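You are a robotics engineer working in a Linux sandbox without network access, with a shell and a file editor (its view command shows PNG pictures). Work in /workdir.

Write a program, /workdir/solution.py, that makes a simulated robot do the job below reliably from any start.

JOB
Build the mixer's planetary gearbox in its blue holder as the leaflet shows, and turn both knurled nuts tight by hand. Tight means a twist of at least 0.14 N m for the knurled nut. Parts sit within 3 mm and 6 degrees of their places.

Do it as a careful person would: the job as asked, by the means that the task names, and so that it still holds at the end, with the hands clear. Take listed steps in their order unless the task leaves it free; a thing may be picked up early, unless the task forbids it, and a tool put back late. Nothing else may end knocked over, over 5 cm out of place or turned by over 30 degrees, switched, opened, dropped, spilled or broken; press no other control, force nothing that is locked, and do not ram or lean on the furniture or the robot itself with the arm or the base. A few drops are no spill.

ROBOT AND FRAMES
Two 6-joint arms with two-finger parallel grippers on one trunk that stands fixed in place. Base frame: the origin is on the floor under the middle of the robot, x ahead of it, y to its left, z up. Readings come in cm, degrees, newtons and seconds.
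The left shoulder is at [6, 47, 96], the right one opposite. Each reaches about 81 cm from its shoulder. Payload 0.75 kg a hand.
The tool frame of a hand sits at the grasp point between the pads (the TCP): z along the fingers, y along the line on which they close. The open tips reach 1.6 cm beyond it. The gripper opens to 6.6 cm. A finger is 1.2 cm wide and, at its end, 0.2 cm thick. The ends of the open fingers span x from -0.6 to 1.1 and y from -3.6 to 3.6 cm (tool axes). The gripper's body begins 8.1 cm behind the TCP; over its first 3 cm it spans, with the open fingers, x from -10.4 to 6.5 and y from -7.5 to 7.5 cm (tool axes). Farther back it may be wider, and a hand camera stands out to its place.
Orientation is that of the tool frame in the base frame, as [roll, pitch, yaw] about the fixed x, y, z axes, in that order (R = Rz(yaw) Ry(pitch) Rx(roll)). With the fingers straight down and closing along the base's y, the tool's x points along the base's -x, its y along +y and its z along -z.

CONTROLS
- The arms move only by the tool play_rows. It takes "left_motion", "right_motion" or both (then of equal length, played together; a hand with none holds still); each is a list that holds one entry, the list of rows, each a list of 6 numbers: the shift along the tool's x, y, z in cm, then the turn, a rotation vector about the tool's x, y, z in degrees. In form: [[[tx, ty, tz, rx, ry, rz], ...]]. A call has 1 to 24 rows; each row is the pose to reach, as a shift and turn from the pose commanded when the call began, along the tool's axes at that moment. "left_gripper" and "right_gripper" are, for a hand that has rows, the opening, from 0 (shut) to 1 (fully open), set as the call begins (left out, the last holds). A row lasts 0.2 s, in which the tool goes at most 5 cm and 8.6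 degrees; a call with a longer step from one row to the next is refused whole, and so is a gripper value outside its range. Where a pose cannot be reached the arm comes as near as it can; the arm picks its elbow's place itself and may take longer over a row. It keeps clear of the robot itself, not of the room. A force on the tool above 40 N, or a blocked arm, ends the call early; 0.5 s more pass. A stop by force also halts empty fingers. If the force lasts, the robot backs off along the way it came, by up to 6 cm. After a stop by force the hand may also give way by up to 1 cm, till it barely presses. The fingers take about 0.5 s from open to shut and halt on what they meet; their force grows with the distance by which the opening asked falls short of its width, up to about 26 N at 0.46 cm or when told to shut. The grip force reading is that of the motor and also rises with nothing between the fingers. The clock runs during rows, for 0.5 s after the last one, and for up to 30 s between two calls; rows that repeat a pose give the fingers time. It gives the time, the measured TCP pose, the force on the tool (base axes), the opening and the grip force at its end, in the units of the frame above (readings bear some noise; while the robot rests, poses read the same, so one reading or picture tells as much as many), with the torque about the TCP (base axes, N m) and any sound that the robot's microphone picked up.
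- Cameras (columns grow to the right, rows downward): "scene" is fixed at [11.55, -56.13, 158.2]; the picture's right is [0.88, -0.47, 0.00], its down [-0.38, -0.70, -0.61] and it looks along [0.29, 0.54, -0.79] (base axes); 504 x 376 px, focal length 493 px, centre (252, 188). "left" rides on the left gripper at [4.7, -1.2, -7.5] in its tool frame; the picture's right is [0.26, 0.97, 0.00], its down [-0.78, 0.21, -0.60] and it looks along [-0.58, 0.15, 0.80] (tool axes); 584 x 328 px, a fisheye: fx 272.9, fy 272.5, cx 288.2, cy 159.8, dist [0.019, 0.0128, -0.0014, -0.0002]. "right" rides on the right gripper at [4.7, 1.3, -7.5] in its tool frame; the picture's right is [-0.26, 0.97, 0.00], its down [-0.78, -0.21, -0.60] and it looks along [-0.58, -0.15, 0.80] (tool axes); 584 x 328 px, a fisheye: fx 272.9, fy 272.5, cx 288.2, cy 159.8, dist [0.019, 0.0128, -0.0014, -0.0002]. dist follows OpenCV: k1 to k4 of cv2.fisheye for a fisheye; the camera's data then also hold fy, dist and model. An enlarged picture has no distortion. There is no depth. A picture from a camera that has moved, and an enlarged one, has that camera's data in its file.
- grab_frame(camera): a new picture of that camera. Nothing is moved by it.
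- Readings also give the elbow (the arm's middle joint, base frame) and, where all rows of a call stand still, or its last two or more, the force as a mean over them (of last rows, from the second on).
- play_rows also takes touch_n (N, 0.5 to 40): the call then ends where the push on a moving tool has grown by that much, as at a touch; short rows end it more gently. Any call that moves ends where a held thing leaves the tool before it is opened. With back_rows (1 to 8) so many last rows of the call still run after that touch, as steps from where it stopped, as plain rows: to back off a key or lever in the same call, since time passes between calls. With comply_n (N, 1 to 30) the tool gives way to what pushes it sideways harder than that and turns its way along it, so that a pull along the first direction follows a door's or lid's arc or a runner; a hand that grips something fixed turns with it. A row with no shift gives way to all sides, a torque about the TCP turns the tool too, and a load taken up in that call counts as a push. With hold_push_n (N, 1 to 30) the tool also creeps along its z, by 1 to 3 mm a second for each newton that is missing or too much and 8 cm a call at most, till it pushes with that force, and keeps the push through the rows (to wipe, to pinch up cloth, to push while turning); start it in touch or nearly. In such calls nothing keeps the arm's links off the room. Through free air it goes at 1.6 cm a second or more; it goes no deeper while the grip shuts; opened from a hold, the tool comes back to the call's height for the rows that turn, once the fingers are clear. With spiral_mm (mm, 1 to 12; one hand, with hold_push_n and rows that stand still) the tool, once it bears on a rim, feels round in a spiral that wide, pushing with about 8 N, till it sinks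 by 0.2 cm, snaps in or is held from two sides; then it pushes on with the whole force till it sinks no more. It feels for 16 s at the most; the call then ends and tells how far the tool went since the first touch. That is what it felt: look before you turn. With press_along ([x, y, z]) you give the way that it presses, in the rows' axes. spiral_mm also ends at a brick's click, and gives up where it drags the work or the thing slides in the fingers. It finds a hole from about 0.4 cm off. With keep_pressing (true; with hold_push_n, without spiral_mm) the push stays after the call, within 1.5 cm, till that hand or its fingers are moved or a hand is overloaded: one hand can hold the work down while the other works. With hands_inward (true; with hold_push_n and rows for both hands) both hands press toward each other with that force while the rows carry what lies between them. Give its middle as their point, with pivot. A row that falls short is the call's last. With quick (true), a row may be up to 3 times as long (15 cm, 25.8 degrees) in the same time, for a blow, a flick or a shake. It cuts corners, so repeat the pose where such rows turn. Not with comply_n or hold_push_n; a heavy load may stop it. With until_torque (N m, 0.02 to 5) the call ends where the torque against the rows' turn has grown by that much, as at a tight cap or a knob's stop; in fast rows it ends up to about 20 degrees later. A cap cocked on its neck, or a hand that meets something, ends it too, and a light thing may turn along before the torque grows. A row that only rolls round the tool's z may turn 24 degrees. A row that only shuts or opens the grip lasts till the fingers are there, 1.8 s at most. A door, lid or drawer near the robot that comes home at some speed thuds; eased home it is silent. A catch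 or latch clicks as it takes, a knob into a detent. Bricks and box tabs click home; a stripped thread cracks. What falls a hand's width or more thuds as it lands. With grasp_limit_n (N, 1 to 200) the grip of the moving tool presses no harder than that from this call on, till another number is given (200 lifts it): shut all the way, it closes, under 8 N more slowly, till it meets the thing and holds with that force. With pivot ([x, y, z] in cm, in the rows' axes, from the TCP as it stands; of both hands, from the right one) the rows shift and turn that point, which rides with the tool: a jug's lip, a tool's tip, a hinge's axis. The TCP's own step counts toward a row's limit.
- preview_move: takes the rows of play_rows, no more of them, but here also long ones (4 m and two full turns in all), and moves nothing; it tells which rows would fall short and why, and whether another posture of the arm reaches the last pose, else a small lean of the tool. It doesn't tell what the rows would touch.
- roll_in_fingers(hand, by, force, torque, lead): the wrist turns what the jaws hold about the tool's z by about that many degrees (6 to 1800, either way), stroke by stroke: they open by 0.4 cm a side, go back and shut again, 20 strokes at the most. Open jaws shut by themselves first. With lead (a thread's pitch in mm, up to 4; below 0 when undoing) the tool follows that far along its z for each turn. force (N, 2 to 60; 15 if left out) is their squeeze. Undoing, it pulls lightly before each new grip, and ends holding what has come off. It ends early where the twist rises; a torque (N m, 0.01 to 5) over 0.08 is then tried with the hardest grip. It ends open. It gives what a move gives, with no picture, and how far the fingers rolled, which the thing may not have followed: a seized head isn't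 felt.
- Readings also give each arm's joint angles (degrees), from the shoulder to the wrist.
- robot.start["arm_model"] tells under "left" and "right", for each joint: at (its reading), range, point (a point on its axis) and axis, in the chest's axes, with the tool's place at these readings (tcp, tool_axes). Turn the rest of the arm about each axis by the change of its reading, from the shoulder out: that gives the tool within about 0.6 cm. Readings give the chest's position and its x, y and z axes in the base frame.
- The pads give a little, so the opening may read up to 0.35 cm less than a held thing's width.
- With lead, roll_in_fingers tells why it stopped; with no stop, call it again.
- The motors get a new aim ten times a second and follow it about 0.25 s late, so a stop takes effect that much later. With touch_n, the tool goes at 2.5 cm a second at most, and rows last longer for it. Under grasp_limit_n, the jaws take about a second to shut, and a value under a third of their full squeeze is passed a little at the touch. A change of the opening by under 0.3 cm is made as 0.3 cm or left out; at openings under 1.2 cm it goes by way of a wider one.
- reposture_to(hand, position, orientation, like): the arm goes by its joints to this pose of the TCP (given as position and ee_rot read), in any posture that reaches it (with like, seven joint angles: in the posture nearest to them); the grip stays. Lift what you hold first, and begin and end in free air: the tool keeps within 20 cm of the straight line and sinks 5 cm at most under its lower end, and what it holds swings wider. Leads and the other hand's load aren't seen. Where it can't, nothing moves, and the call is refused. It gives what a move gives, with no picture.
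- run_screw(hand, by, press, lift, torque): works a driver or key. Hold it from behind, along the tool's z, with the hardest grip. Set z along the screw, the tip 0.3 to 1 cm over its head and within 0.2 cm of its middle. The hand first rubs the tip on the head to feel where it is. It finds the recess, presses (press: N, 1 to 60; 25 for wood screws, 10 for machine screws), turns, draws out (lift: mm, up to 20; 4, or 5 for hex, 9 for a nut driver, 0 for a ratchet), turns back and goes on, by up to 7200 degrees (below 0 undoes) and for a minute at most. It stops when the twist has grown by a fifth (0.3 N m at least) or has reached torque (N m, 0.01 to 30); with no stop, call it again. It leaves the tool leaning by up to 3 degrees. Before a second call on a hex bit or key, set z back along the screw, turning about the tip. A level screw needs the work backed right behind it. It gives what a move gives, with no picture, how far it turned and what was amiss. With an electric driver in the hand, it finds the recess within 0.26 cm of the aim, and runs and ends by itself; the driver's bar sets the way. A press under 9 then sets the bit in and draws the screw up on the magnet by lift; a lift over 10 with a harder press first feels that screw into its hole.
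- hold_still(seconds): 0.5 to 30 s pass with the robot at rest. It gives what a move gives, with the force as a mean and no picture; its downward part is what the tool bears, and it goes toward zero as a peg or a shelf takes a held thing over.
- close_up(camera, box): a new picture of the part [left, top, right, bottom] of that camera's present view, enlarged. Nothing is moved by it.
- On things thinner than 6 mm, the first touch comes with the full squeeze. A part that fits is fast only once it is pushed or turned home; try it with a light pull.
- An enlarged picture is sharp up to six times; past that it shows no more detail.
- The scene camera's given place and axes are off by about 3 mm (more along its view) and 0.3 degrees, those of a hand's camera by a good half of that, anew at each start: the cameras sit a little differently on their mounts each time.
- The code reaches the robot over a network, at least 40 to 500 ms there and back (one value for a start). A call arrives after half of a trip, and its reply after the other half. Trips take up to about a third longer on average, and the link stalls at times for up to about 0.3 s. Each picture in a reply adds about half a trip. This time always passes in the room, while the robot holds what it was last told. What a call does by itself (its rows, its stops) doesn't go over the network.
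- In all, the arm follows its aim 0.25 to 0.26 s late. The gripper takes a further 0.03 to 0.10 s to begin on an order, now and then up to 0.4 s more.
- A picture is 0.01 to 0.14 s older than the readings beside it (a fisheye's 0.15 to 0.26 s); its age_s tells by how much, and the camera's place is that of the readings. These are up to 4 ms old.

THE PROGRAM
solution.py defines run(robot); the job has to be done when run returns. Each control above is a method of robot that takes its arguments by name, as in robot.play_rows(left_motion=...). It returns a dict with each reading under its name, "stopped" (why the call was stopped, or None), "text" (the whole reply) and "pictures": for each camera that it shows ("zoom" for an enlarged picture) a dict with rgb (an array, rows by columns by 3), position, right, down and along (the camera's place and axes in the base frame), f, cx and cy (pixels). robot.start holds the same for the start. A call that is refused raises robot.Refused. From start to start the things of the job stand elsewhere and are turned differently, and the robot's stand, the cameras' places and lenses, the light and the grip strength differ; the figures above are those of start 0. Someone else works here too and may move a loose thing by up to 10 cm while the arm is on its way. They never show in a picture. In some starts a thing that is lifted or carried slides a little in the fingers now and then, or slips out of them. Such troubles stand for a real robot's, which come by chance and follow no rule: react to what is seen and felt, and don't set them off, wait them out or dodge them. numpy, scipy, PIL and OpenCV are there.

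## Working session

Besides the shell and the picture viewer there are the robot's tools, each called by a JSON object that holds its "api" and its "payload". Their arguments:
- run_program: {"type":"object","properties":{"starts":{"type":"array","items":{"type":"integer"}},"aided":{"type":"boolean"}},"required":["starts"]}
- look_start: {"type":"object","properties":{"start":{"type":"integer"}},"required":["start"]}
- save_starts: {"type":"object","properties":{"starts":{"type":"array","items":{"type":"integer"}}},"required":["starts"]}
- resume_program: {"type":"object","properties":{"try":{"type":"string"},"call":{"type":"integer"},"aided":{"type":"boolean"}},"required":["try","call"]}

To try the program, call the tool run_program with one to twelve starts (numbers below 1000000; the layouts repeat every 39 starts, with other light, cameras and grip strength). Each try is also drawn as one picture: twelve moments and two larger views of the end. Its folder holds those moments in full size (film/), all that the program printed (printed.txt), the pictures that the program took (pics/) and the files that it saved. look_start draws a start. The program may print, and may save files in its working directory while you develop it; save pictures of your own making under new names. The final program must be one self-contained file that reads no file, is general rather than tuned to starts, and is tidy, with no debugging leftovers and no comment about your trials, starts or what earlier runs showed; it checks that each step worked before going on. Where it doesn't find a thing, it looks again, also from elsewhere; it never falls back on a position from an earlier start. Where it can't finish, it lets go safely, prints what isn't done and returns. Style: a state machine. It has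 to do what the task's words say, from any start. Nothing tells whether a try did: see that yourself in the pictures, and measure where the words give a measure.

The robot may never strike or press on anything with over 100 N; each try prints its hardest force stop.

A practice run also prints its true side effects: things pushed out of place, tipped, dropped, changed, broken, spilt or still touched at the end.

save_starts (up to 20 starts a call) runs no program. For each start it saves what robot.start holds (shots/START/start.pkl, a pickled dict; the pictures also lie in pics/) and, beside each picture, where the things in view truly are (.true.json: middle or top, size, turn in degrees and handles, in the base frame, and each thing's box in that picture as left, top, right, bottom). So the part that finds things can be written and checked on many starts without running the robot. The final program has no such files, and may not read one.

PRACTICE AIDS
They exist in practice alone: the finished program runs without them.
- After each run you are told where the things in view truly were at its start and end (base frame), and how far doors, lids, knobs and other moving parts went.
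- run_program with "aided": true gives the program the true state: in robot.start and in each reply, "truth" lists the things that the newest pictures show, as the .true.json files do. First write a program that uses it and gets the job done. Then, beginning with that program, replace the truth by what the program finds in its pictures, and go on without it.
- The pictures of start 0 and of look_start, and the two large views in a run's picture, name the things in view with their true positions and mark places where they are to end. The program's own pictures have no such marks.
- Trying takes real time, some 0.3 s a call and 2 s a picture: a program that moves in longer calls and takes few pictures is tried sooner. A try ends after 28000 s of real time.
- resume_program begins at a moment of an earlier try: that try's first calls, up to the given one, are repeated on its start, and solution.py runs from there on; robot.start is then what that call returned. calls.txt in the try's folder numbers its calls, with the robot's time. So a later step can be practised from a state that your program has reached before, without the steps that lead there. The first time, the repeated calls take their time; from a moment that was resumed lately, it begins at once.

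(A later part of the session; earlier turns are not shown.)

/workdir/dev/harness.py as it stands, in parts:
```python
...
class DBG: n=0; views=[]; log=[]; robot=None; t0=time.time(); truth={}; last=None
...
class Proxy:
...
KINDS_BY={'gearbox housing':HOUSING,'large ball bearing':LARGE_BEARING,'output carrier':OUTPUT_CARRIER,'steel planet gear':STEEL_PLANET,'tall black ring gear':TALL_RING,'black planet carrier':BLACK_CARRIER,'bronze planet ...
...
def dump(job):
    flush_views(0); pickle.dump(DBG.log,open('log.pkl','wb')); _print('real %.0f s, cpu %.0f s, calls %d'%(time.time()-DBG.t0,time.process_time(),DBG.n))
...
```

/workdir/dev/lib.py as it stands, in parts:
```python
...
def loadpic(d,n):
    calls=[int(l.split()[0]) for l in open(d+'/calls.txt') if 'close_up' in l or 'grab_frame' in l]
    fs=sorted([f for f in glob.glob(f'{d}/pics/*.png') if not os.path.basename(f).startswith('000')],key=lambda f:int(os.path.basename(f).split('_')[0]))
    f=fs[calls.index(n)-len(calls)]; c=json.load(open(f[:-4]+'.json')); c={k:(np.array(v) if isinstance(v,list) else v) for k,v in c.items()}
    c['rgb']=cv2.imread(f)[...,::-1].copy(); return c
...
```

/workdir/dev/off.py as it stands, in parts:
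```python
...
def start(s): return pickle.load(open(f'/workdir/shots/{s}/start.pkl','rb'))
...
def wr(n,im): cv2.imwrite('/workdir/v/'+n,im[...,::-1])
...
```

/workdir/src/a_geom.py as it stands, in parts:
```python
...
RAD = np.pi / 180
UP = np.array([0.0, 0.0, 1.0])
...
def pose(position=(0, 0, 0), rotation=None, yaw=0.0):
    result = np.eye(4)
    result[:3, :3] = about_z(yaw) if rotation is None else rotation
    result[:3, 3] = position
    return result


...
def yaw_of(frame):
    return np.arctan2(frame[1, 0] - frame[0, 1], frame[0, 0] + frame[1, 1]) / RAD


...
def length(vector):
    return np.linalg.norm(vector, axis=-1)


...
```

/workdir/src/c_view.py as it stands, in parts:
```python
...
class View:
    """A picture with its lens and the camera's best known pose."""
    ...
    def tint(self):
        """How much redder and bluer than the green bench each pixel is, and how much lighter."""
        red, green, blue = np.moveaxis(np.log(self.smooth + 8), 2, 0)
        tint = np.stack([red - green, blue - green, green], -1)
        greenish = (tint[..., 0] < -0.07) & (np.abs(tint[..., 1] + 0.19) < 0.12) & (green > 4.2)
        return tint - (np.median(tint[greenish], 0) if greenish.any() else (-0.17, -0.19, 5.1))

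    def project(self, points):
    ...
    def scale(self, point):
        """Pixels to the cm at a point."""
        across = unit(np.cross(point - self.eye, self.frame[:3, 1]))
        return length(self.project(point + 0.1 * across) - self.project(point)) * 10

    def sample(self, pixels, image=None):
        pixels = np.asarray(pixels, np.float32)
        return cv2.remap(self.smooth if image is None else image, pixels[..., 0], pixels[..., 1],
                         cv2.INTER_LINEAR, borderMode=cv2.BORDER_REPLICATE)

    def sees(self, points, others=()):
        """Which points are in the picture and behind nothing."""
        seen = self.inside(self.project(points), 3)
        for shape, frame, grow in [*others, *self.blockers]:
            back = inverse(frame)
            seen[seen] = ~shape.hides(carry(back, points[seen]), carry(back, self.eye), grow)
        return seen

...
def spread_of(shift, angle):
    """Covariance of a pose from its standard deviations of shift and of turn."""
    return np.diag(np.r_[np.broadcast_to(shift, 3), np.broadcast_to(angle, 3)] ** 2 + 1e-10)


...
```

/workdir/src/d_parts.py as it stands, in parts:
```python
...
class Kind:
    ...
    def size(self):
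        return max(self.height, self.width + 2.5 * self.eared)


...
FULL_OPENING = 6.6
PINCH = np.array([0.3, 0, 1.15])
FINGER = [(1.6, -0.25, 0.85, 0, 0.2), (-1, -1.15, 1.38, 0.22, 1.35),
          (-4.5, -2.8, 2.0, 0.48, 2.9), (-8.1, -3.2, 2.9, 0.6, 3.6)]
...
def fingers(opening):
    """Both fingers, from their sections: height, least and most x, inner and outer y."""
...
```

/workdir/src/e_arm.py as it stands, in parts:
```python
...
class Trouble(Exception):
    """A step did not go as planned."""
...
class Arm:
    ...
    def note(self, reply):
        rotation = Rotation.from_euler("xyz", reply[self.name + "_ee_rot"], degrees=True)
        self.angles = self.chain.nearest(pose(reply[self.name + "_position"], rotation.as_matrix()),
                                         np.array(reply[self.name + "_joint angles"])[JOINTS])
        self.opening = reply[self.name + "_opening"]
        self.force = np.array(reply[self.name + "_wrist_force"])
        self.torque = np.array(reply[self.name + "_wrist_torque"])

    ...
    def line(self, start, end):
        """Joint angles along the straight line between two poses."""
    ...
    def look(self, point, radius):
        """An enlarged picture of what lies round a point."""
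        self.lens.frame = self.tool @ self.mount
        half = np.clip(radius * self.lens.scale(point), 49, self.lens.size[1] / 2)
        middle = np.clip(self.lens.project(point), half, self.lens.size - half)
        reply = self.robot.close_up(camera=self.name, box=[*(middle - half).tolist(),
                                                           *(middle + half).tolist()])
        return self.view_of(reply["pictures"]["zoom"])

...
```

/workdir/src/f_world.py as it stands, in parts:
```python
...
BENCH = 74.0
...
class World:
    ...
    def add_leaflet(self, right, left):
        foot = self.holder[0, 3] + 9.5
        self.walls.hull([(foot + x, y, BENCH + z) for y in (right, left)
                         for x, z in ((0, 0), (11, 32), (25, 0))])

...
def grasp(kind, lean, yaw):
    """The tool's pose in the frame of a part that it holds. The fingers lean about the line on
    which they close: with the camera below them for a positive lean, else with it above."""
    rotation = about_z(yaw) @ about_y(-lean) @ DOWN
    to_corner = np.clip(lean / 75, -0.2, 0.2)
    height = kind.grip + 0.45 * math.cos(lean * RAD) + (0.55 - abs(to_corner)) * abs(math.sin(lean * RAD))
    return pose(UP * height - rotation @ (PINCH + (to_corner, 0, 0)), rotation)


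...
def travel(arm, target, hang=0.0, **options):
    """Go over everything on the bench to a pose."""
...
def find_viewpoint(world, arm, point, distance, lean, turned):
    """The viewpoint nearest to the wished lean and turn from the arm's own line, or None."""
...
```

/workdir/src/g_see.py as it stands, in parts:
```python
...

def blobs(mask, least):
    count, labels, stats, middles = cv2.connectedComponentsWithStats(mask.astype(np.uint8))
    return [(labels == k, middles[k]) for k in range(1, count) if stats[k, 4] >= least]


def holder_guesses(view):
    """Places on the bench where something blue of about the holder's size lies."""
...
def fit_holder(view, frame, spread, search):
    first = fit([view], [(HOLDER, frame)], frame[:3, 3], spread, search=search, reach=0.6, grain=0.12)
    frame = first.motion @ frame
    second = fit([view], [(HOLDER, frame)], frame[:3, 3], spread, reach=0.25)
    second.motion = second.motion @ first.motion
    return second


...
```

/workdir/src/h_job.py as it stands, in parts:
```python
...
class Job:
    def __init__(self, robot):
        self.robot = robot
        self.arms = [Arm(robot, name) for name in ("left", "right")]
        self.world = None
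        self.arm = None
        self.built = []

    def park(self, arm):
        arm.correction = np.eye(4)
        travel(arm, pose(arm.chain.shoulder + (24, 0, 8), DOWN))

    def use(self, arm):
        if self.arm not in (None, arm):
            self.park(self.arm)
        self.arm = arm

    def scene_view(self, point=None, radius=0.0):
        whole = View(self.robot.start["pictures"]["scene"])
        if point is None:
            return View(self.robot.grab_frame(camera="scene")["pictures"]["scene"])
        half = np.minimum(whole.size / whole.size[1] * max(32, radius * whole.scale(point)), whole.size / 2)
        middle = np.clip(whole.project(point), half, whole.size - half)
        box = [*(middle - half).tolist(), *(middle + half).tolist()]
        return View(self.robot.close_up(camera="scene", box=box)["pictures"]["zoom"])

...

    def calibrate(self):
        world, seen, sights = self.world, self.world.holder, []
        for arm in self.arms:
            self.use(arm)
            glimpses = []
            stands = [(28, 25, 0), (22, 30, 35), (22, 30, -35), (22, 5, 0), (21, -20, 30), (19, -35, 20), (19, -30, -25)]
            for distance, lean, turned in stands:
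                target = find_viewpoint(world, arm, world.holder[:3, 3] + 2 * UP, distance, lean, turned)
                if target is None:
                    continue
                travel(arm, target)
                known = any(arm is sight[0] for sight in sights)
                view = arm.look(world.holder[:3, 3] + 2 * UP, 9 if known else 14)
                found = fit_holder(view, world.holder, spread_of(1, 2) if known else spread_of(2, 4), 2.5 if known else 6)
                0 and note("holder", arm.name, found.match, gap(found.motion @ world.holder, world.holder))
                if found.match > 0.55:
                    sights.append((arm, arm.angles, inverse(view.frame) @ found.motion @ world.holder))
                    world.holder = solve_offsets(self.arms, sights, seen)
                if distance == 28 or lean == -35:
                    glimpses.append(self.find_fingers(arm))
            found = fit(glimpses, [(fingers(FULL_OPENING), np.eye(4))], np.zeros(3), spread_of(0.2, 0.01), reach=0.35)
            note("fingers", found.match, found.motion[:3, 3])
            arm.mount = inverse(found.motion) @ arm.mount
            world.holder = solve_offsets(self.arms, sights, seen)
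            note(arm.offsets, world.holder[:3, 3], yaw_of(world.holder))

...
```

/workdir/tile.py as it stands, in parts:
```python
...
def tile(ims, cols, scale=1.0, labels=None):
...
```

View /workdir/v/a.png

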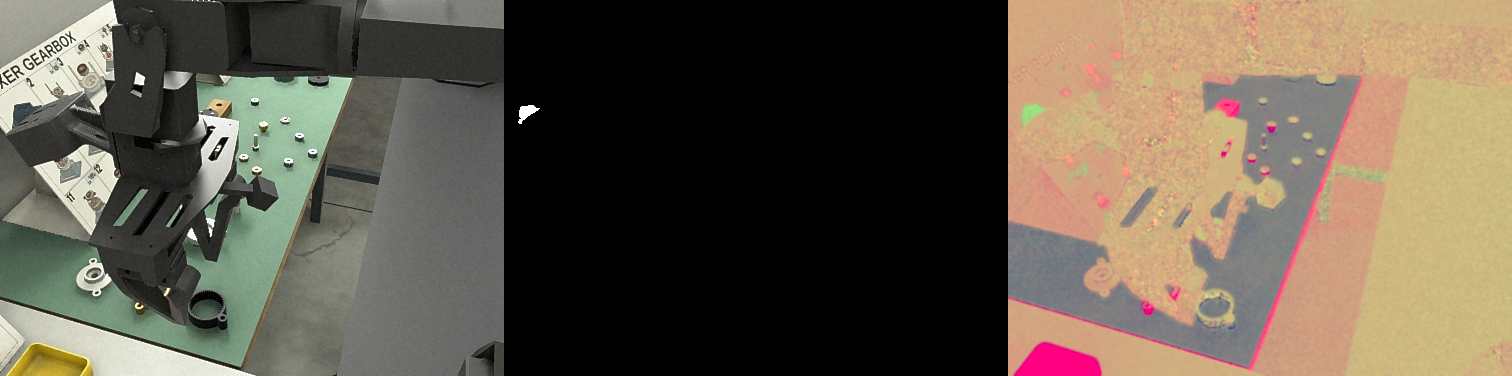

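```bash
cd /workdir; python3 - <<'P'
import re
def sub(f,a,b):
    s=open(f).read(); assert s.count(a)==1,(f,a,s.count(a)); open(f,'w').write(s.replace(a,b))
sub('src/d_parts.py','PINCH = np.array([0.3, 0, 1.15])','PINCH = np.array([0.41, 0, 1.15])')
sub('src/d_parts.py','[(1.6, -0.25, 0.85, 0, 0.2), (-1, -1.15, 1.38, 0.22, 1.35),','[(1.6, -0.09, 0.91, 0, 0.18), (-1, -1.04, 1.42, 0.26, 1.35),')
sub('src/f_world.py','kind.grip + 0.45 * math.cos(lean * RAD) + (0.55 - abs(to_corner))','kind.grip + 0.5 * math.cos(lean * RAD) + (0.5 - abs(to_corner))')
s=open('src/h_job.py').read()
a=s.index('    def scene_view'); b=s.index('    def calibrate')
s=s[:a]+'''    def seek_holder(self, camera):
        for guess in holder_guesses(camera.look_wide()):
            view = camera.look(guess[:3, 3] + 2 * UP, 9)
            found = fit_holder(view, guess, spread_of([3, 3, 0.01], [0.01, 0.01, 2]), 5)
            if found.match > 0.55:
                return pose([*(found.motion @ guess)[:2, 3], BENCH], yaw=yaw_of(found.motion))
        return None

    def find_holder(self):
        holder = self.seek_holder(self.scene)
        for arm in self.arms:
            self.park(arm)
            if holder is None:
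                holder = self.seek_holder(self.scene)
        if holder is None:
            raise Trouble("the blue holder is not to be seen")
        self.world = World(holder)

'''+s[b:]
s=s.replace('''        self.world = None
''','''        self.scene = SceneCamera(robot)
        self.world = None
''')
open('src/h_job.py','w').write(s)
sub('src/g_see.py','def blobs(mask, least):','''class SceneCamera:
    def __init__(self, robot):
        self.robot = robot
        self.lens = View(robot.start["pictures"]["scene"])

    def look_wide(self):
        return View(self.robot.grab_frame(camera="scene")["pictures"]["scene"])

    def look(self, point, radius):
        box = self.lens.box_round(point, radius)
        return View(self.robot.close_up(camera="scene", box=box)["pictures"]["zoom"])


def blobs(mask, least):''')
sub('src/c_view.py','    def sample(self','''    def box_round(self, point, radius):
        """The square of the picture that shows what lies round a point."""
        half = np.clip(radius * self.scale(point), self.size[0] / 12, self.size[1] / 2)
        middle = np.clip(self.project(point), half, self.size - half)
        return [*(middle - half).tolist(), *(middle + half).tolist()]

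    def sample(self''')
sub('src/e_arm.py','''        half = np.clip(radius * self.lens.scale(point), 49, self.lens.size[1] / 2)
        middle = np.clip(self.lens.project(point), half, self.lens.size - half)
        reply = self.robot.close_up(camera=self.name, box=[*(middle - half).tolist(),
                                                           *(middle + half).tolist()])
''','''        reply = self.robot.close_up(camera=self.name, box=self.lens.box_round(point, radius))
''')
P
cat > dev/t5.py <<'P'
def run(robot):
    DBG.robot=robot=Proxy(robot); job=Job(robot); S=[]
    def keep(v,tag,arm=None): S.append(dict(tag=tag,meta=v.meta,n=v.n,frame=v.frame,tool=arm and arm.tool,truth=DBG.last))
    try:
        job.find_holder(); w=job.world; w.add_leaflet(w.holder[1,3]-30,w.holder[1,3]+30); job.calibrate()
        for arm,side in zip(job.arms[::-1],(-1,1)):
            job.use(arm)
            for dx,dy in ((-9,9),(-9,28),(8,28)):
                p=w.holder[:3,3]+(dx,dy*side,0)
                T=find_viewpoint(w,arm,p,30,-20,0)
                if T is None: note('none',p); continue
                travel(arm,T); v=arm.look_wide(); keep(v,'wide',arm)
                note(arm.name,p,v.eye,v.frame[:3,2],arm.angles)
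                for x in list(DBG.last):
                    c=np.array(x['centre'])
                    if x['name'] in KINDS_BY and length((c-p)[:2])<15 and v.sees(c[None])[0]:
                        keep(arm.look(c,4),'zoom',arm)
        job.park(job.arm); keep(job.scene.look_wide(),'scene')
        pickle.dump((w.holder,S),open('S.pkl','wb'))
    except Exception: traceback.print_exc()
    finally: dump(job)
P
./mk harness t5
```

```text
(no output)
```

{"api": "run_program", "payload": {"starts": [0,3,5,7,8,14,15,19], "aided": true}}

```text
start 0: the program ran to its end; ended at 149 s after 83 calls; force stops 0; side effects: none; picture: runs/025_start0/film.png
truly, at the start (base frame, cm): gearbox housing middle [44.2, 5.1, 77.8], turned -60.0 degrees; large ball bearing middle [61.0, 3.0, 74.4], turned 16.0 degrees; output carrier middle [48.5, -38.4, 77.0], turned 148.0 degrees; black planet carrier middle [59.2, -25.6, 77.3], turned -87.0 degrees; motor pinion middle [45.6, -5.2, 75.9], turned -52.0 degrees; steel planet gear middle [39.9, -15.5, 74.6], turned 39.0 degrees; steel planet gear middle [39.6, -19.6, 74.6], turned -122.0 degrees; steel planet gear middle [53.1, -23.5, 74.6], turned -108.0 degrees; steel planet gear middle [41.5, -36.0, 74.6], turned 80.0 degrees; bronze planet gear middle [45.2, -10.2, 74.5], turned -110.0 degrees; bronze planet gear middle [41.1, -10.0, 74.5], turned -37.0 degrees; bronze planet gear middle [45.6, -18.5, 74.5], turned -70.0 degrees; tall black ring gear middle [42.6, 21.2, 75.0], turned 146.0 degrees; short bronze ring gear middle [57.8, 12.5, 74.7], turned -108.0 degrees; gearbox end cover middle [64.3, 27.4, 74.8], turned 60.0 degrees; small ball bearing middle [37.4, -5.1, 74.4], turned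 -64.0 degrees
truly, at the end (base frame, cm): gearbox housing middle [44.2, 5.1, 77.8], turned -60.0 degrees; large ball bearing middle [61.0, 3.0, 74.4], turned 16.0 degrees; output carrier middle [48.5, -38.4, 77.0], turned 148.0 degrees; black planet carrier middle [59.2, -25.6, 77.3], turned -87.0 degrees; motor pinion middle [45.6, -5.2, 75.9], turned -52.0 degrees; steel planet gear middle [39.9, -15.5, 74.6], turned 39.0 degrees; steel planet gear middle [39.6, -19.6, 74.6], turned -122.0 degrees; steel planet gear middle [53.1, -23.5, 74.6], turned -108.0 degrees; steel planet gear middle [41.5, -36.0, 74.6], turned 80.0 degrees; bronze planet gear middle [45.2, -10.2, 74.5], turned -110.0 degrees; bronze planet gear middle [41.1, -10.0, 74.5], turned -37.0 degrees; bronze planet gear middle [45.6, -18.5, 74.5], turned -70.0 degrees; tall black ring gear middle [42.6, 21.2, 75.0], turned 146.0 degrees; short bronze ring gear middle [57.8, 12.5, 74.7], turned -108.0 degrees; gearbox end cover middle [64.3, 27.4, 74.8], turned 60.0 degrees; small ball bearing middle [37.4, -5.1, 74.4], turned -64.0 degrees
real 124 s, cpu 5 s, calls 83

start 3: the program ran to its end; ended at 140 s after 87 calls; force stops 0; side effects: none; picture: runs/025_start3/film.png
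truly, at the start (base frame, cm): gearbox housing middle [40.9, 34.7, 77.8], turned 89.0 degrees; large ball bearing middle [40.5, 24.4, 74.4], turned -5.0 degrees; output carrier middle [39.6, -23.3, 77.0], turned -163.0 degrees; black planet carrier middle [54.9, -8.8, 77.3], turned -88.0 degrees; motor pinion middle [37.6, 11.6, 76.8], turned 41.0 degrees; steel planet gear middle [33.3, 0.0, 74.6], turned -71.0 degrees; steel planet gear middle [36.7, 7.9, 74.6], turned -83.0 degrees; steel planet gear middle [45.0, -21.8, 74.6], turned 159.0 degrees; steel planet gear middle [36.2, -16.2, 74.6], turned -98.0 degrees; bronze planet gear middle [37.4, 11.6, 74.5], turned -123.0 degrees; bronze planet gear middle [44.8, -0.6, 74.5], turned 16.0 degrees; bronze planet gear middle [41.0, -8.2, 74.5], turned -99.0 degrees; tall black ring gear middle [49.5, 39.3, 75.0], turned -99.0 degrees; short bronze ring gear middle [53.0, 27.1, 74.7], turned 166.0 degrees; gearbox end cover middle [60.8, 38.0, 74.8], turned -94.0 degrees; small ball bearing middle [40.8, 2.4, 74.4], turned -18.0 degrees
truly, at the end (base frame, cm): gearbox housing middle [40.9, 34.7, 77.8], turned 89.0 degrees; large ball bearing middle [40.5, 24.4, 74.4], turned -5.0 degrees; output carrier middle [39.6, -23.3, 77.0], turned -163.0 degrees; black planet carrier middle [54.9, -8.8, 77.3], turned -88.0 degrees; motor pinion middle [37.6, 11.6, 76.8], turned 41.0 degrees; steel planet gear middle [33.3, 0.0, 74.6], turned -71.0 degrees; steel planet gear middle [36.7, 7.9, 74.6], turned -83.0 degrees; steel planet gear middle [45.0, -21.8, 74.6], turned 159.0 degrees; steel planet gear middle [36.2, -16.2, 74.6], turned -98.0 degrees; bronze planet gear middle [37.4, 11.6, 74.5], turned -123.0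 degrees; bronze planet gear middle [44.8, -0.6, 74.5], turned 16.0 degrees; bronze planet gear middle [41.0, -8.2, 74.5], turned -99.0 degrees; tall black ring gear middle [49.5, 39.3, 75.0], turned -99.0 degrees; short bronze ring gear middle [53.0, 27.1, 74.7], turned 166.0 degrees; gearbox end cover middle [60.8, 38.0, 74.8], turned -94.0 degrees; small ball bearing middle [40.8, 2.4, 74.4], turned -18.0 degrees
real 118 s, cpu 5 s, calls 87

start 5: the program ran to its end; ended at 176 s after 83 calls; force stops 0; side effects: none; picture: runs/025_start5/film.png
truly, at the start (base frame, cm): gearbox housing middle [31.9, 18.1, 77.8], turned 27.0 degrees; large ball bearing middle [36.6, 3.5, 74.4], turned 107.0 degrees; output carrier middle [45.5, -3.8, 77.6], turned 40.0 degrees; black planet carrier middle [49.4, -19.1, 77.3], turned -92.0 degrees; motor pinion middle [30.6, -12.4, 75.9], turned 76.0 degrees; steel planet gear middle [39.2, -16.5, 74.6], turned -114.0 degrees; steel planet gear middle [33.9, -22.1, 74.6], turned 5.0 degrees; steel planet gear middle [26.8, -17.9, 74.6], turned 8.0 degrees; steel planet gear middle [28.6, -24.3, 74.6], turned 60.0 degrees; bronze planet gear middle [32.0, 1.3, 74.5], turned 12.0 degrees; bronze planet gear middle [39.4, -11.2, 74.5], turned -102.0 degrees; bronze planet gear middle [34.5, -15.7, 74.5], turned -39.0 degrees; tall black ring gear middle [36.1, 31.6, 75.0], turned -62.0 degrees; short bronze ring gear middle [46.2, 14.8, 74.7], turned 83.0 degrees; gearbox end cover middle [55.7, 27.5, 74.8], turned -5.0 degrees; small ball bearing middle [29.9, -31.9, 74.4], turned -80.0 degrees
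truly, at the end (base frame, cm): gearbox housing middle [31.9, 18.1, 77.8], turned 27.0 degrees; large ball bearing middle [36.6, 3.5, 74.4], turned 107.0 degrees; output carrier middle [45.5, -3.8, 77.6], turned 40.0 degrees; black planet carrier middle [49.4, -19.1, 77.3], turned -92.0 degrees; motor pinion middle [30.6, -12.4, 75.9], turned 76.0 degrees; steel planet gear middle [39.2, -16.5, 74.6], turned -114.0 degrees; steel planet gear middle [33.9, -22.1, 74.6], turned 5.0 degrees; steel planet gear middle [26.8, -17.9, 74.6], turned 8.0 degrees; steel planet gear middle [28.6, -24.3, 74.6], turned 60.0 degrees; bronze planet gear middle [32.0, 1.3, 74.5], turned 12.0 degrees; bronze planet gear middle [39.4, -11.2, 74.5], turned -102.0 degrees; bronze planet gear middle [34.5, -15.7, 74.5], turned -39.0 degrees; tall black ring gear middle [36.1, 31.6, 75.0], turned -62.0 degrees; short bronze ring gear middle [46.2, 14.8, 74.7], turned 83.0 degrees; gearbox end cover middle [55.7, 27.5, 74.8], turned -5.0 degrees; small ball bearing middle [29.9, -31.9, 74.4], turned -80.0 degrees
real 136 s, cpu 5 s, calls 83

start 7: the program ran to its end; ended at 168 s after 85 calls; force stops 0; side effects: none; picture: runs/025_start7/film.png
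truly, at the start (base frame, cm): gearbox housing middle [43.9, 15.0, 77.8], turned 10.0 degrees; large ball bearing middle [53.7, 10.7, 74.4], turned -61.0 degrees; output carrier middle [41.1, 6.2, 77.0], turned -39.0 degrees; black planet carrier middle [56.3, -18.3, 77.3], turned -90.0 degrees; motor pinion middle [43.8, -13.3, 75.9], turned -168.0 degrees; steel planet gear middle [35.9, -10.2, 74.6], turned 97.0 degrees; steel planet gear middle [36.1, -20.0, 74.6], turned -73.0 degrees; steel planet gear middle [32.0, -14.9, 74.6], turned -32.0 degrees; steel planet gear middle [50.0, -31.9, 74.6], turned -121.0 degrees; bronze planet gear middle [41.2, -5.8, 74.5], turned -23.0 degrees; bronze planet gear middle [39.8, -1.6, 74.5], turned -66.0 degrees; bronze planet gear middle [45.0, -9.2, 74.5], turned 65.0 degrees; tall black ring gear middle [37.6, 28.7, 75.0], turned -27.0 degrees; short bronze ring gear middle [46.8, 28.1, 74.7], turned -92.0 degrees; gearbox end cover middle [56.4, 28.2, 74.8], turned 127.0 degrees; small ball bearing middle [40.9, -26.2, 74.4], turned -2.0 degrees
truly, at the end (base frame, cm): gearbox housing middle [43.9, 15.0, 77.8], turned 10.0 degrees; large ball bearing middle [53.7, 10.7, 74.4], turned -61.0 degrees; output carrier middle [41.1, 6.2, 77.0], turned -39.0 degrees; black planet carrier middle [56.3, -18.3, 77.3], turned -90.0 degrees; motor pinion middle [43.8, -13.3, 75.9], turned -168.0 degrees; steel planet gear middle [35.9, -10.2, 74.6], turned 97.0 degrees; steel planet gear middle [36.1, -20.0, 74.6], turned -73.0 degrees; steel planet gear middle [32.0, -14.9, 74.6], turned -32.0 degrees; steel planet gear middle [50.0, -31.9, 74.6], turned -121.0 degrees; bronze planet gear middle [41.2, -5.8, 74.5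], turned -23.0 degrees; bronze planet gear middle [39.8, -1.6, 74.5], turned -66.0 degrees; bronze planet gear middle [45.0, -9.2, 74.5], turned 65.0 degrees; tall black ring gear middle [37.6, 28.7, 75.0], turned -27.0 degrees; short bronze ring gear middle [46.8, 28.1, 74.7], turned -92.0 degrees; gearbox end cover middle [56.4, 28.2, 74.8], turned 127.0 degrees; small ball bearing middle [40.9, -26.2, 74.4], turned -2.0 degrees
real 130 s, cpu 5 s, calls 85

start 8: the program ran to its end; ended at 165 s after 84 calls; force stops 0; side effects: none; picture: runs/025_start8/film.png
truly, at the start (base frame, cm): gearbox housing middle [49.1, 14.4, 77.8], turned 34.0 degrees; large ball bearing middle [44.2, -19.6, 74.4], turned -80.0 degrees; output carrier middle [49.8, -33.9, 77.0], turned 148.0 degrees; black planet carrier middle [54.6, -18.8, 77.3], turned -90.0 degrees; steel planet gear middle [34.5, -9.7, 74.6], turned 130.0 degrees; steel planet gear middle [36.5, -17.3, 74.6], turned -84.0 degrees; steel planet gear middle [44.1, -29.9, 74.6], turned -99.0 degrees; steel planet gear middle [36.2, -25.7, 74.6], turned 51.0 degrees; bronze planet gear middle [39.9, -2.2, 74.5], turned -37.0 degrees; bronze planet gear middle [40.7, -7.8, 74.5], turned -59.0 degrees; bronze planet gear middle [48.6, -20.1, 74.5], turned 179.0 degrees; tall black ring gear middle [37.2, 29.1, 75.0], turned 52.0 degrees; short bronze ring gear middle [47.7, 25.4, 74.7], turned -91.0 degrees; gearbox end cover middle [58.3, 30.2, 74.8], turned 179.0 degrees; small ball bearing middle [39.4, 6.9, 74.4], turned 151.0 degrees; knurled nut middle [46.9, -14.1, 74.9], turned 84.0 degrees
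truly, at the end (base frame, cm): gearbox housing middle [49.1, 14.4, 77.8], turned 34.0 degrees; large ball bearing middle [44.2, -19.6, 74.4], turned -80.0 degrees; output carrier middle [49.8, -33.9, 77.0], turned 148.0 degrees; black planet carrier middle [54.6, -18.8, 77.3], turned -90.0 degrees; motor pinion middle [48.8, 4.4, 76.5], turned -149.0 degrees; steel planet gear middle [34.5, -9.7, 74.6], turned 130.0 degrees; steel planet gear middle [36.5, -17.3, 74.6], turned -84.0 degrees; steel planet gear middle [44.1, -29.9, 74.6], turned -99.0 degrees; steel planet gear middle [36.2, -25.7, 74.6], turned 51.0 degrees; bronze planet gear middle [39.9, -2.2, 74.5], turned -37.0 degrees; bronze planet gear middle [40.7, -7.8, 74.5], turned -59.0 degrees; bronze planet gear middle [48.6, -20.1, 74.5], turned 179.0 degrees; tall black ring gear middle [37.2, 29.1, 75.0], turned 52.0 degrees; short bronze ring gear middle [47.7, 25.4, 74.7], turned -91.0 degrees; gearbox end cover middle [58.3, 30.2, 74.8], turned 179.0 degrees; small ball bearing middle [39.4, 6.9, 74.4], turned 151.0 degrees
real 130 s, cpu 5 s, calls 84

start 14: the program ran to its end; ended at 178 s after 85 calls; force stops 0; side effects: none; picture: runs/025_start14/film.png
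truly, at the start (base frame, cm): gearbox housing middle [35.0, 19.8, 77.8], turned -162.0 degrees; large ball bearing middle [51.6, 12.6, 74.4], turned 12.0 degrees; output carrier middle [32.4, -22.0, 77.0], turned 159.0 degrees; black planet carrier middle [49.1, -9.4, 77.3], turned -91.0 degrees; motor pinion middle [35.8, -9.8, 76.6], turned 53.0 degrees; steel planet gear middle [30.6, 7.6, 74.6], turned -95.0 degrees; steel planet gear middle [32.1, 0.3, 74.6], turned -178.0 degrees; steel planet gear middle [37.6, -15.0, 74.6], turned 61.0 degrees; steel planet gear middle [29.6, -8.8, 74.6], turned -96.0 degrees; bronze planet gear middle [36.7, 9.6, 74.5], turned -128.0 degrees; bronze planet gear middle [32.0, 12.8, 74.5], turned 13.0 degrees; bronze planet gear middle [36.3, -2.1, 74.5], turned -120.0 degrees; tall black ring gear middle [37.8, 34.1, 75.0], turned -86.0 degrees; short bronze ring gear middle [47.4, 27.4, 74.7], turned 26.0 degrees; gearbox end cover middle [51.7, 42.1, 74.8], turned -41.0 degrees; small ball bearing middle [35.7, -9.3, 74.4], turned -89.0 degrees
truly, at the end (base frame, cm): gearbox housing middle [35.0, 19.8, 77.8], turned -162.0 degrees; large ball bearing middle [51.6, 12.6, 74.4], turned 12.0 degrees; output carrier middle [32.4, -22.0, 77.0], turned 159.0 degrees; black planet carrier middle [49.1, -9.4, 77.3], turned -91.0 degrees; motor pinion middle [35.8, -9.8, 76.6], turned 53.0 degrees; steel planet gear middle [30.6, 7.6, 74.6], turned -95.0 degrees; steel planet gear middle [32.1, 0.3, 74.6], turned -178.0 degrees; steel planet gear middle [37.6, -15.0, 74.6], turned 61.0 degrees; steel planet gear middle [29.6, -8.8, 74.6], turned -96.0 degrees; bronze planet gear middle [36.7, 9.6, 74.5], turned -128.0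 degrees; bronze planet gear middle [32.0, 12.8, 74.5], turned 13.0 degrees; bronze planet gear middle [36.3, -2.1, 74.5], turned -120.0 degrees; tall black ring gear middle [37.8, 34.1, 75.0], turned -86.0 degrees; short bronze ring gear middle [47.4, 27.4, 74.7], turned 26.0 degrees; gearbox end cover middle [51.7, 42.1, 74.8], turned -41.0 degrees; small ball bearing middle [35.7, -9.3, 74.4], turned -89.0 degrees
real 133 s, cpu 5 s, calls 85

start 15: the program ran to its end; ended at 142 s after 83 calls; force stops 0; side effects: none; picture: runs/025_start15/film.png
truly, at the start (base frame, cm): gearbox housing middle [48.9, 19.2, 77.8], turned 140.0 degrees; large ball bearing middle [33.8, 15.5, 74.4], turned -175.0 degrees; output carrier middle [47.1, -31.2, 77.0], turned 35.0 degrees; black planet carrier middle [55.9, -13.9, 77.3], turned -93.0 degrees; motor pinion middle [46.6, 3.7, 76.5], turned -158.0 degrees; steel planet gear middle [36.7, -5.9, 74.6], turned -165.0 degrees; steel planet gear middle [41.4, -19.7, 74.6], turned 116.0 degrees; steel planet gear middle [39.2, -14.2, 74.6], turned 24.0 degrees; steel planet gear middle [34.0, -9.8, 74.6], turned -31.0 degrees; bronze planet gear middle [38.5, 5.1, 74.5], turned -108.0 degrees; bronze planet gear middle [45.0, -2.8, 74.5], turned 110.0 degrees; bronze planet gear middle [43.2, -12.8, 74.5], turned 38.0 degrees; tall black ring gear middle [36.6, 34.6, 75.0], turned -104.0 degrees; short bronze ring gear middle [45.5, 32.9, 74.7], turned -86.0 degrees; gearbox end cover middle [59.7, 33.1, 74.8], turned -86.0 degrees; small ball bearing middle [33.9, -1.0, 74.4], turned 124.0 degrees
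truly, at the end (base frame, cm): gearbox housing middle [48.9, 19.2, 77.8], turned 140.0 degrees; large ball bearing middle [33.8, 15.5, 74.4], turned -175.0 degrees; output carrier middle [47.1, -31.2, 77.0], turned 35.0 degrees; black planet carrier middle [55.9, -13.9, 77.3], turned -93.0 degrees; motor pinion middle [46.6, 3.7, 76.5], turned -158.0 degrees; steel planet gear middle [36.7, -5.9, 74.6], turned -165.0 degrees; steel planet gear middle [41.4, -19.7, 74.6], turned 116.0 degrees; steel planet gear middle [39.2, -14.2, 74.6], turned 24.0 degrees; steel planet gear middle [34.0, -9.8, 74.6], turned -31.0 degrees; bronze planet gear middle [38.5, 5.1, 74.5], turned -108.0 degrees; bronze planet gear middle [45.0, -2.8, 74.5], turned 110.0 degrees; bronze planet gear middle [43.2, -12.8, 74.5], turned 38.0 degrees; tall black ring gear middle [36.6, 34.6, 75.0], turned -104.0 degrees; short bronze ring gear middle [45.5, 32.9, 74.7], turned -86.0 degrees; gearbox end cover middle [59.7, 33.1, 74.8], turned -86.0 degrees; small ball bearing middle [33.9, -1.0, 74.4], turned 124.0 degrees
real 115 s, cpu 5 s, calls 83

start 19: the program ran to its end; ended at 161 s after 77 calls; force stops 0; side effects: none; picture: runs/025_start19/film.png
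truly, at the start (base frame, cm): gearbox housing middle [34.2, -1.9, 77.8], turned -95.0 degrees; large ball bearing middle [42.1, 0.2, 74.4], turned -175.0 degrees; output carrier middle [52.2, -7.7, 75.6], turned 46.0 degrees; black planet carrier middle [49.6, -28.8, 77.3], turned -90.0 degrees; motor pinion middle [49.4, -44.7, 75.9], turned 148.0 degrees; steel planet gear middle [30.7, -16.5, 74.6], turned -126.0 degrees; steel planet gear middle [37.1, -29.4, 74.6], turned -72.0 degrees; steel planet gear middle [42.7, -24.2, 74.6], turned -115.0 degrees; steel planet gear middle [42.1, -42.4, 74.6], turned 151.0 degrees; bronze planet gear middle [37.3, -14.8, 74.5], turned -107.0 degrees; bronze planet gear middle [29.9, -9.7, 74.5], turned -122.0 degrees; bronze planet gear middle [29.2, -22.0, 74.5], turned -75.0 degrees; tall black ring gear middle [30.3, 16.6, 75.0], turned 51.0 degrees; short bronze ring gear middle [46.5, 11.1, 74.7], turned -124.0 degrees; gearbox end cover middle [57.9, 21.7, 74.8], turned -165.0 degrees; small ball bearing middle [62.4, -36.8, 74.4], turned -34.0 degrees
truly, at the end (base frame, cm): gearbox housing middle [34.2, -1.9, 77.8], turned -95.0 degrees; large ball bearing middle [42.1, 0.2, 74.4], turned -175.0 degrees; output carrier middle [52.2, -7.7, 75.6], turned 46.0 degrees; black planet carrier middle [49.6, -28.8, 77.3], turned -90.0 degrees; motor pinion middle [49.4, -44.7, 75.9], turned 148.0 degrees; steel planet gear middle [30.7, -16.5, 74.6], turned -126.0 degrees; steel planet gear middle [37.1, -29.4, 74.6], turned -72.0 degrees; steel planet gear middle [42.7, -24.2, 74.6], turned -115.0 degrees; steel planet gear middle [42.1, -42.4, 74.6], turned 151.0 degrees; bronze planet gear middle [37.3,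 -14.8, 74.5], turned -107.0 degrees; bronze planet gear middle [29.9, -9.7, 74.5], turned -122.0 degrees; bronze planet gear middle [29.2, -22.0, 74.5], turned -75.0 degrees; tall black ring gear middle [30.3, 16.6, 75.0], turned 51.0 degrees; short bronze ring gear middle [46.5, 11.1, 74.7], turned -124.0 degrees; gearbox end cover middle [57.9, 21.7, 74.8], turned -165.0 degrees; small ball bearing middle [62.4, -36.8, 74.4], turned -34.0 degrees
real 122 s, cpu 5 s, calls 77
```

```bash
cd /workdir; cat >> dev/lib.py <<'P'
def survey_data(d):
    H,S=pickle.load(open(d+'/S.pkl','rb'))
    for s in S:
        v=s['view']=View(loadpic(d,s['n']),s['frame'])
        if s['tool'] is not None: v.blockers.append((fingers(6.6),s['tool'],.06))
    return H,S
P
grep -v '!!' runs/025_start0/notes.txt | cut -c1-200; python3 - <<'P'
exec(open('/workdir/dev/lib.py').read())
ims=[]
for s in (0,19):
    H,S=survey_data(f'runs/025_start{s}')
    ims+=[x['view'].rgb for x in S if x['tag']=='wide']
wr('a.png',tile(ims,3))
P
```

```text
23: fingers 0.90 [-0.1  -0.24  0.  ]
23: [ 0.4   0.43 -0.22 -4.79  0.86 -0.18] [55.69 -3.37 74.  ] 0.20
44: fingers 0.93 [-0.11 -0.02 -0.12]
44: [ 0.41  0.96 -1.45 -1.05  1.68  2.32] [55.02 -4.12 73.99] -0.04
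48: right [ 46.02 -13.12  73.99] [ 49.88 -14.73 104.02] [-0.29 -0.1  -0.95] [ 34.83  20.85  84.39   7.41  54.17 159.98]
57: right [ 46.02 -32.12  73.99] [ 48.92 -34.76 104.1 ] [-0.3   0.   -0.95] [ 13.87   3.19 109.72   8.99  46.52 157.1 ]
64: right [ 63.02 -32.12  73.99] [ 65.82 -35.22 103.04] [-0.32  0.03 -0.95] [  9.81  35.35  61.77   6.85  63.22 161.79]
69: left [46.02  4.88 73.99] [ 49.21   5.36 103.46] [-0.28  0.15 -0.95] [ 41.65  33.16  64.44  10.21  62.61 164.13]
75: left [46.02 23.88 73.99] [ 49.05  25.36 104.13] [-0.3   0.05 -0.95] [ 23.75   9.69 100.4   12.38  49.37 160.38]
78: left [63.02 23.88 73.99] [ 65.76  25.85 103.19] [-0.32  0.01 -0.95] [ 17.27  42.08  49.19  10.12  68.75 165.11]
```

View /workdir/v/a.png

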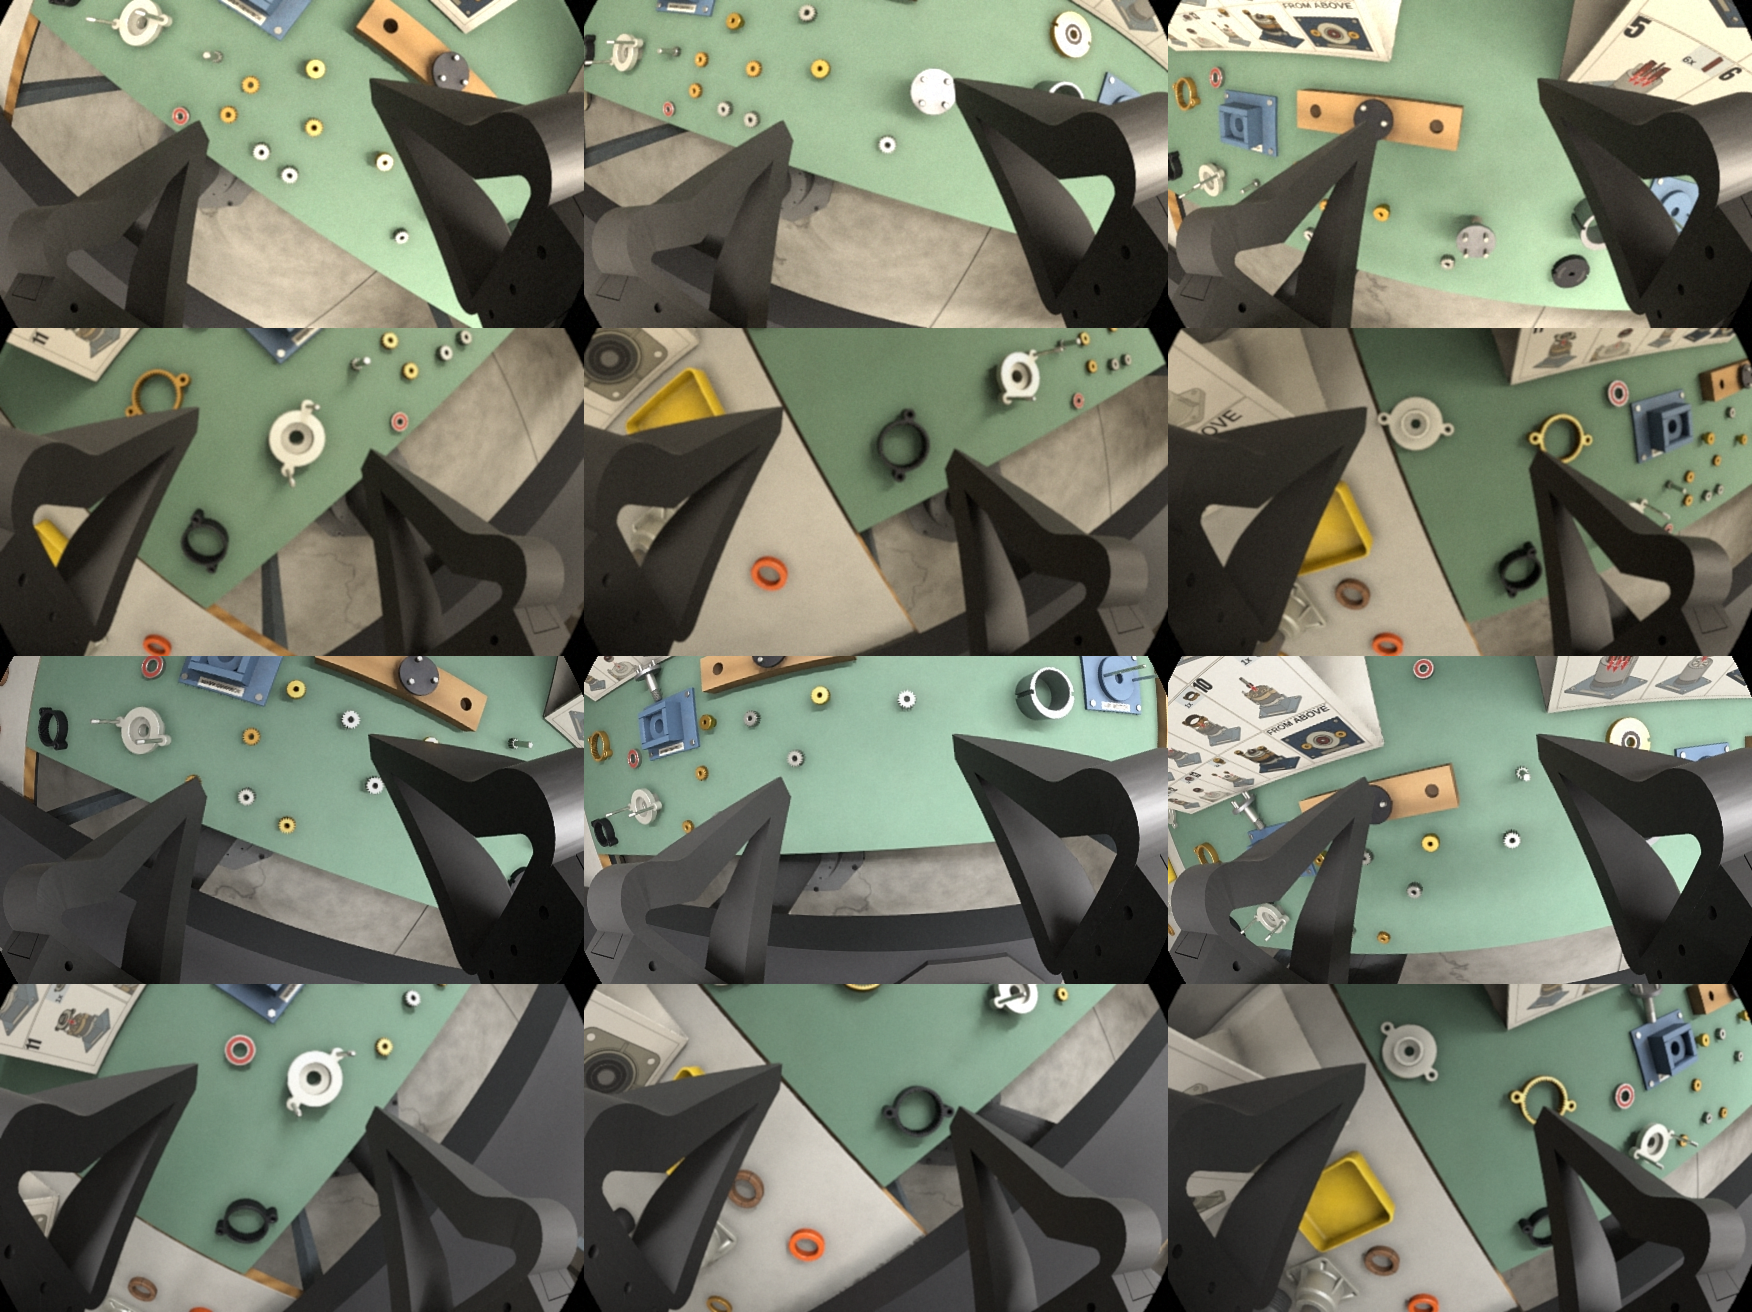

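```bash
cd /workdir; python3 - <<'P'
exec(open('/workdir/dev/lib.py').read())
ims=[]
for s in (0,3,5,7,8,14,15,19):
    H,S=survey_data(f'runs/025_start{s}')
    xs=np.arange(25,-25,-.2); ys=np.arange(50,-60,-.2)
    P=np.stack(np.broadcast_arrays(xs[:,None],ys[None],np.zeros((1,1))),-1)+H[:3,3]
    best=np.full(P.shape[:2],9.); im=np.zeros(P.shape,np.uint8)
    for x in S:
        if x['tag']!='wide': continue
        v=x['view']; px=v.project(P); ok=v.sees(P.reshape(-1,3)).reshape(P.shape[:2])&(length(px-v.centre)<270)
        t=v.sample(px,v.tint.astype(np.float32)); green=length(t[...,:2])<.09
        c=length((P-v.eye)[...,:2])/30+9*~ok+2*~green
        m=c<best; best[m]=c[m]; im[m]=v.sample(px)[m]
    o=im.copy()
    for k in range(0,550,50): cv2.line(o,(k,0),(k,250),(255,0,0) if k==250 else (0,0,255)); cv2.line(o,(0,k+25),(550,k+25),(255,0,0) if k==100 else (0,0,255))
    ims.append(cv2.addWeighted(im,.7,o,.3,0))
wr('a.png',tile(ims,2,1.4))
P
```

```text
(no output)
```

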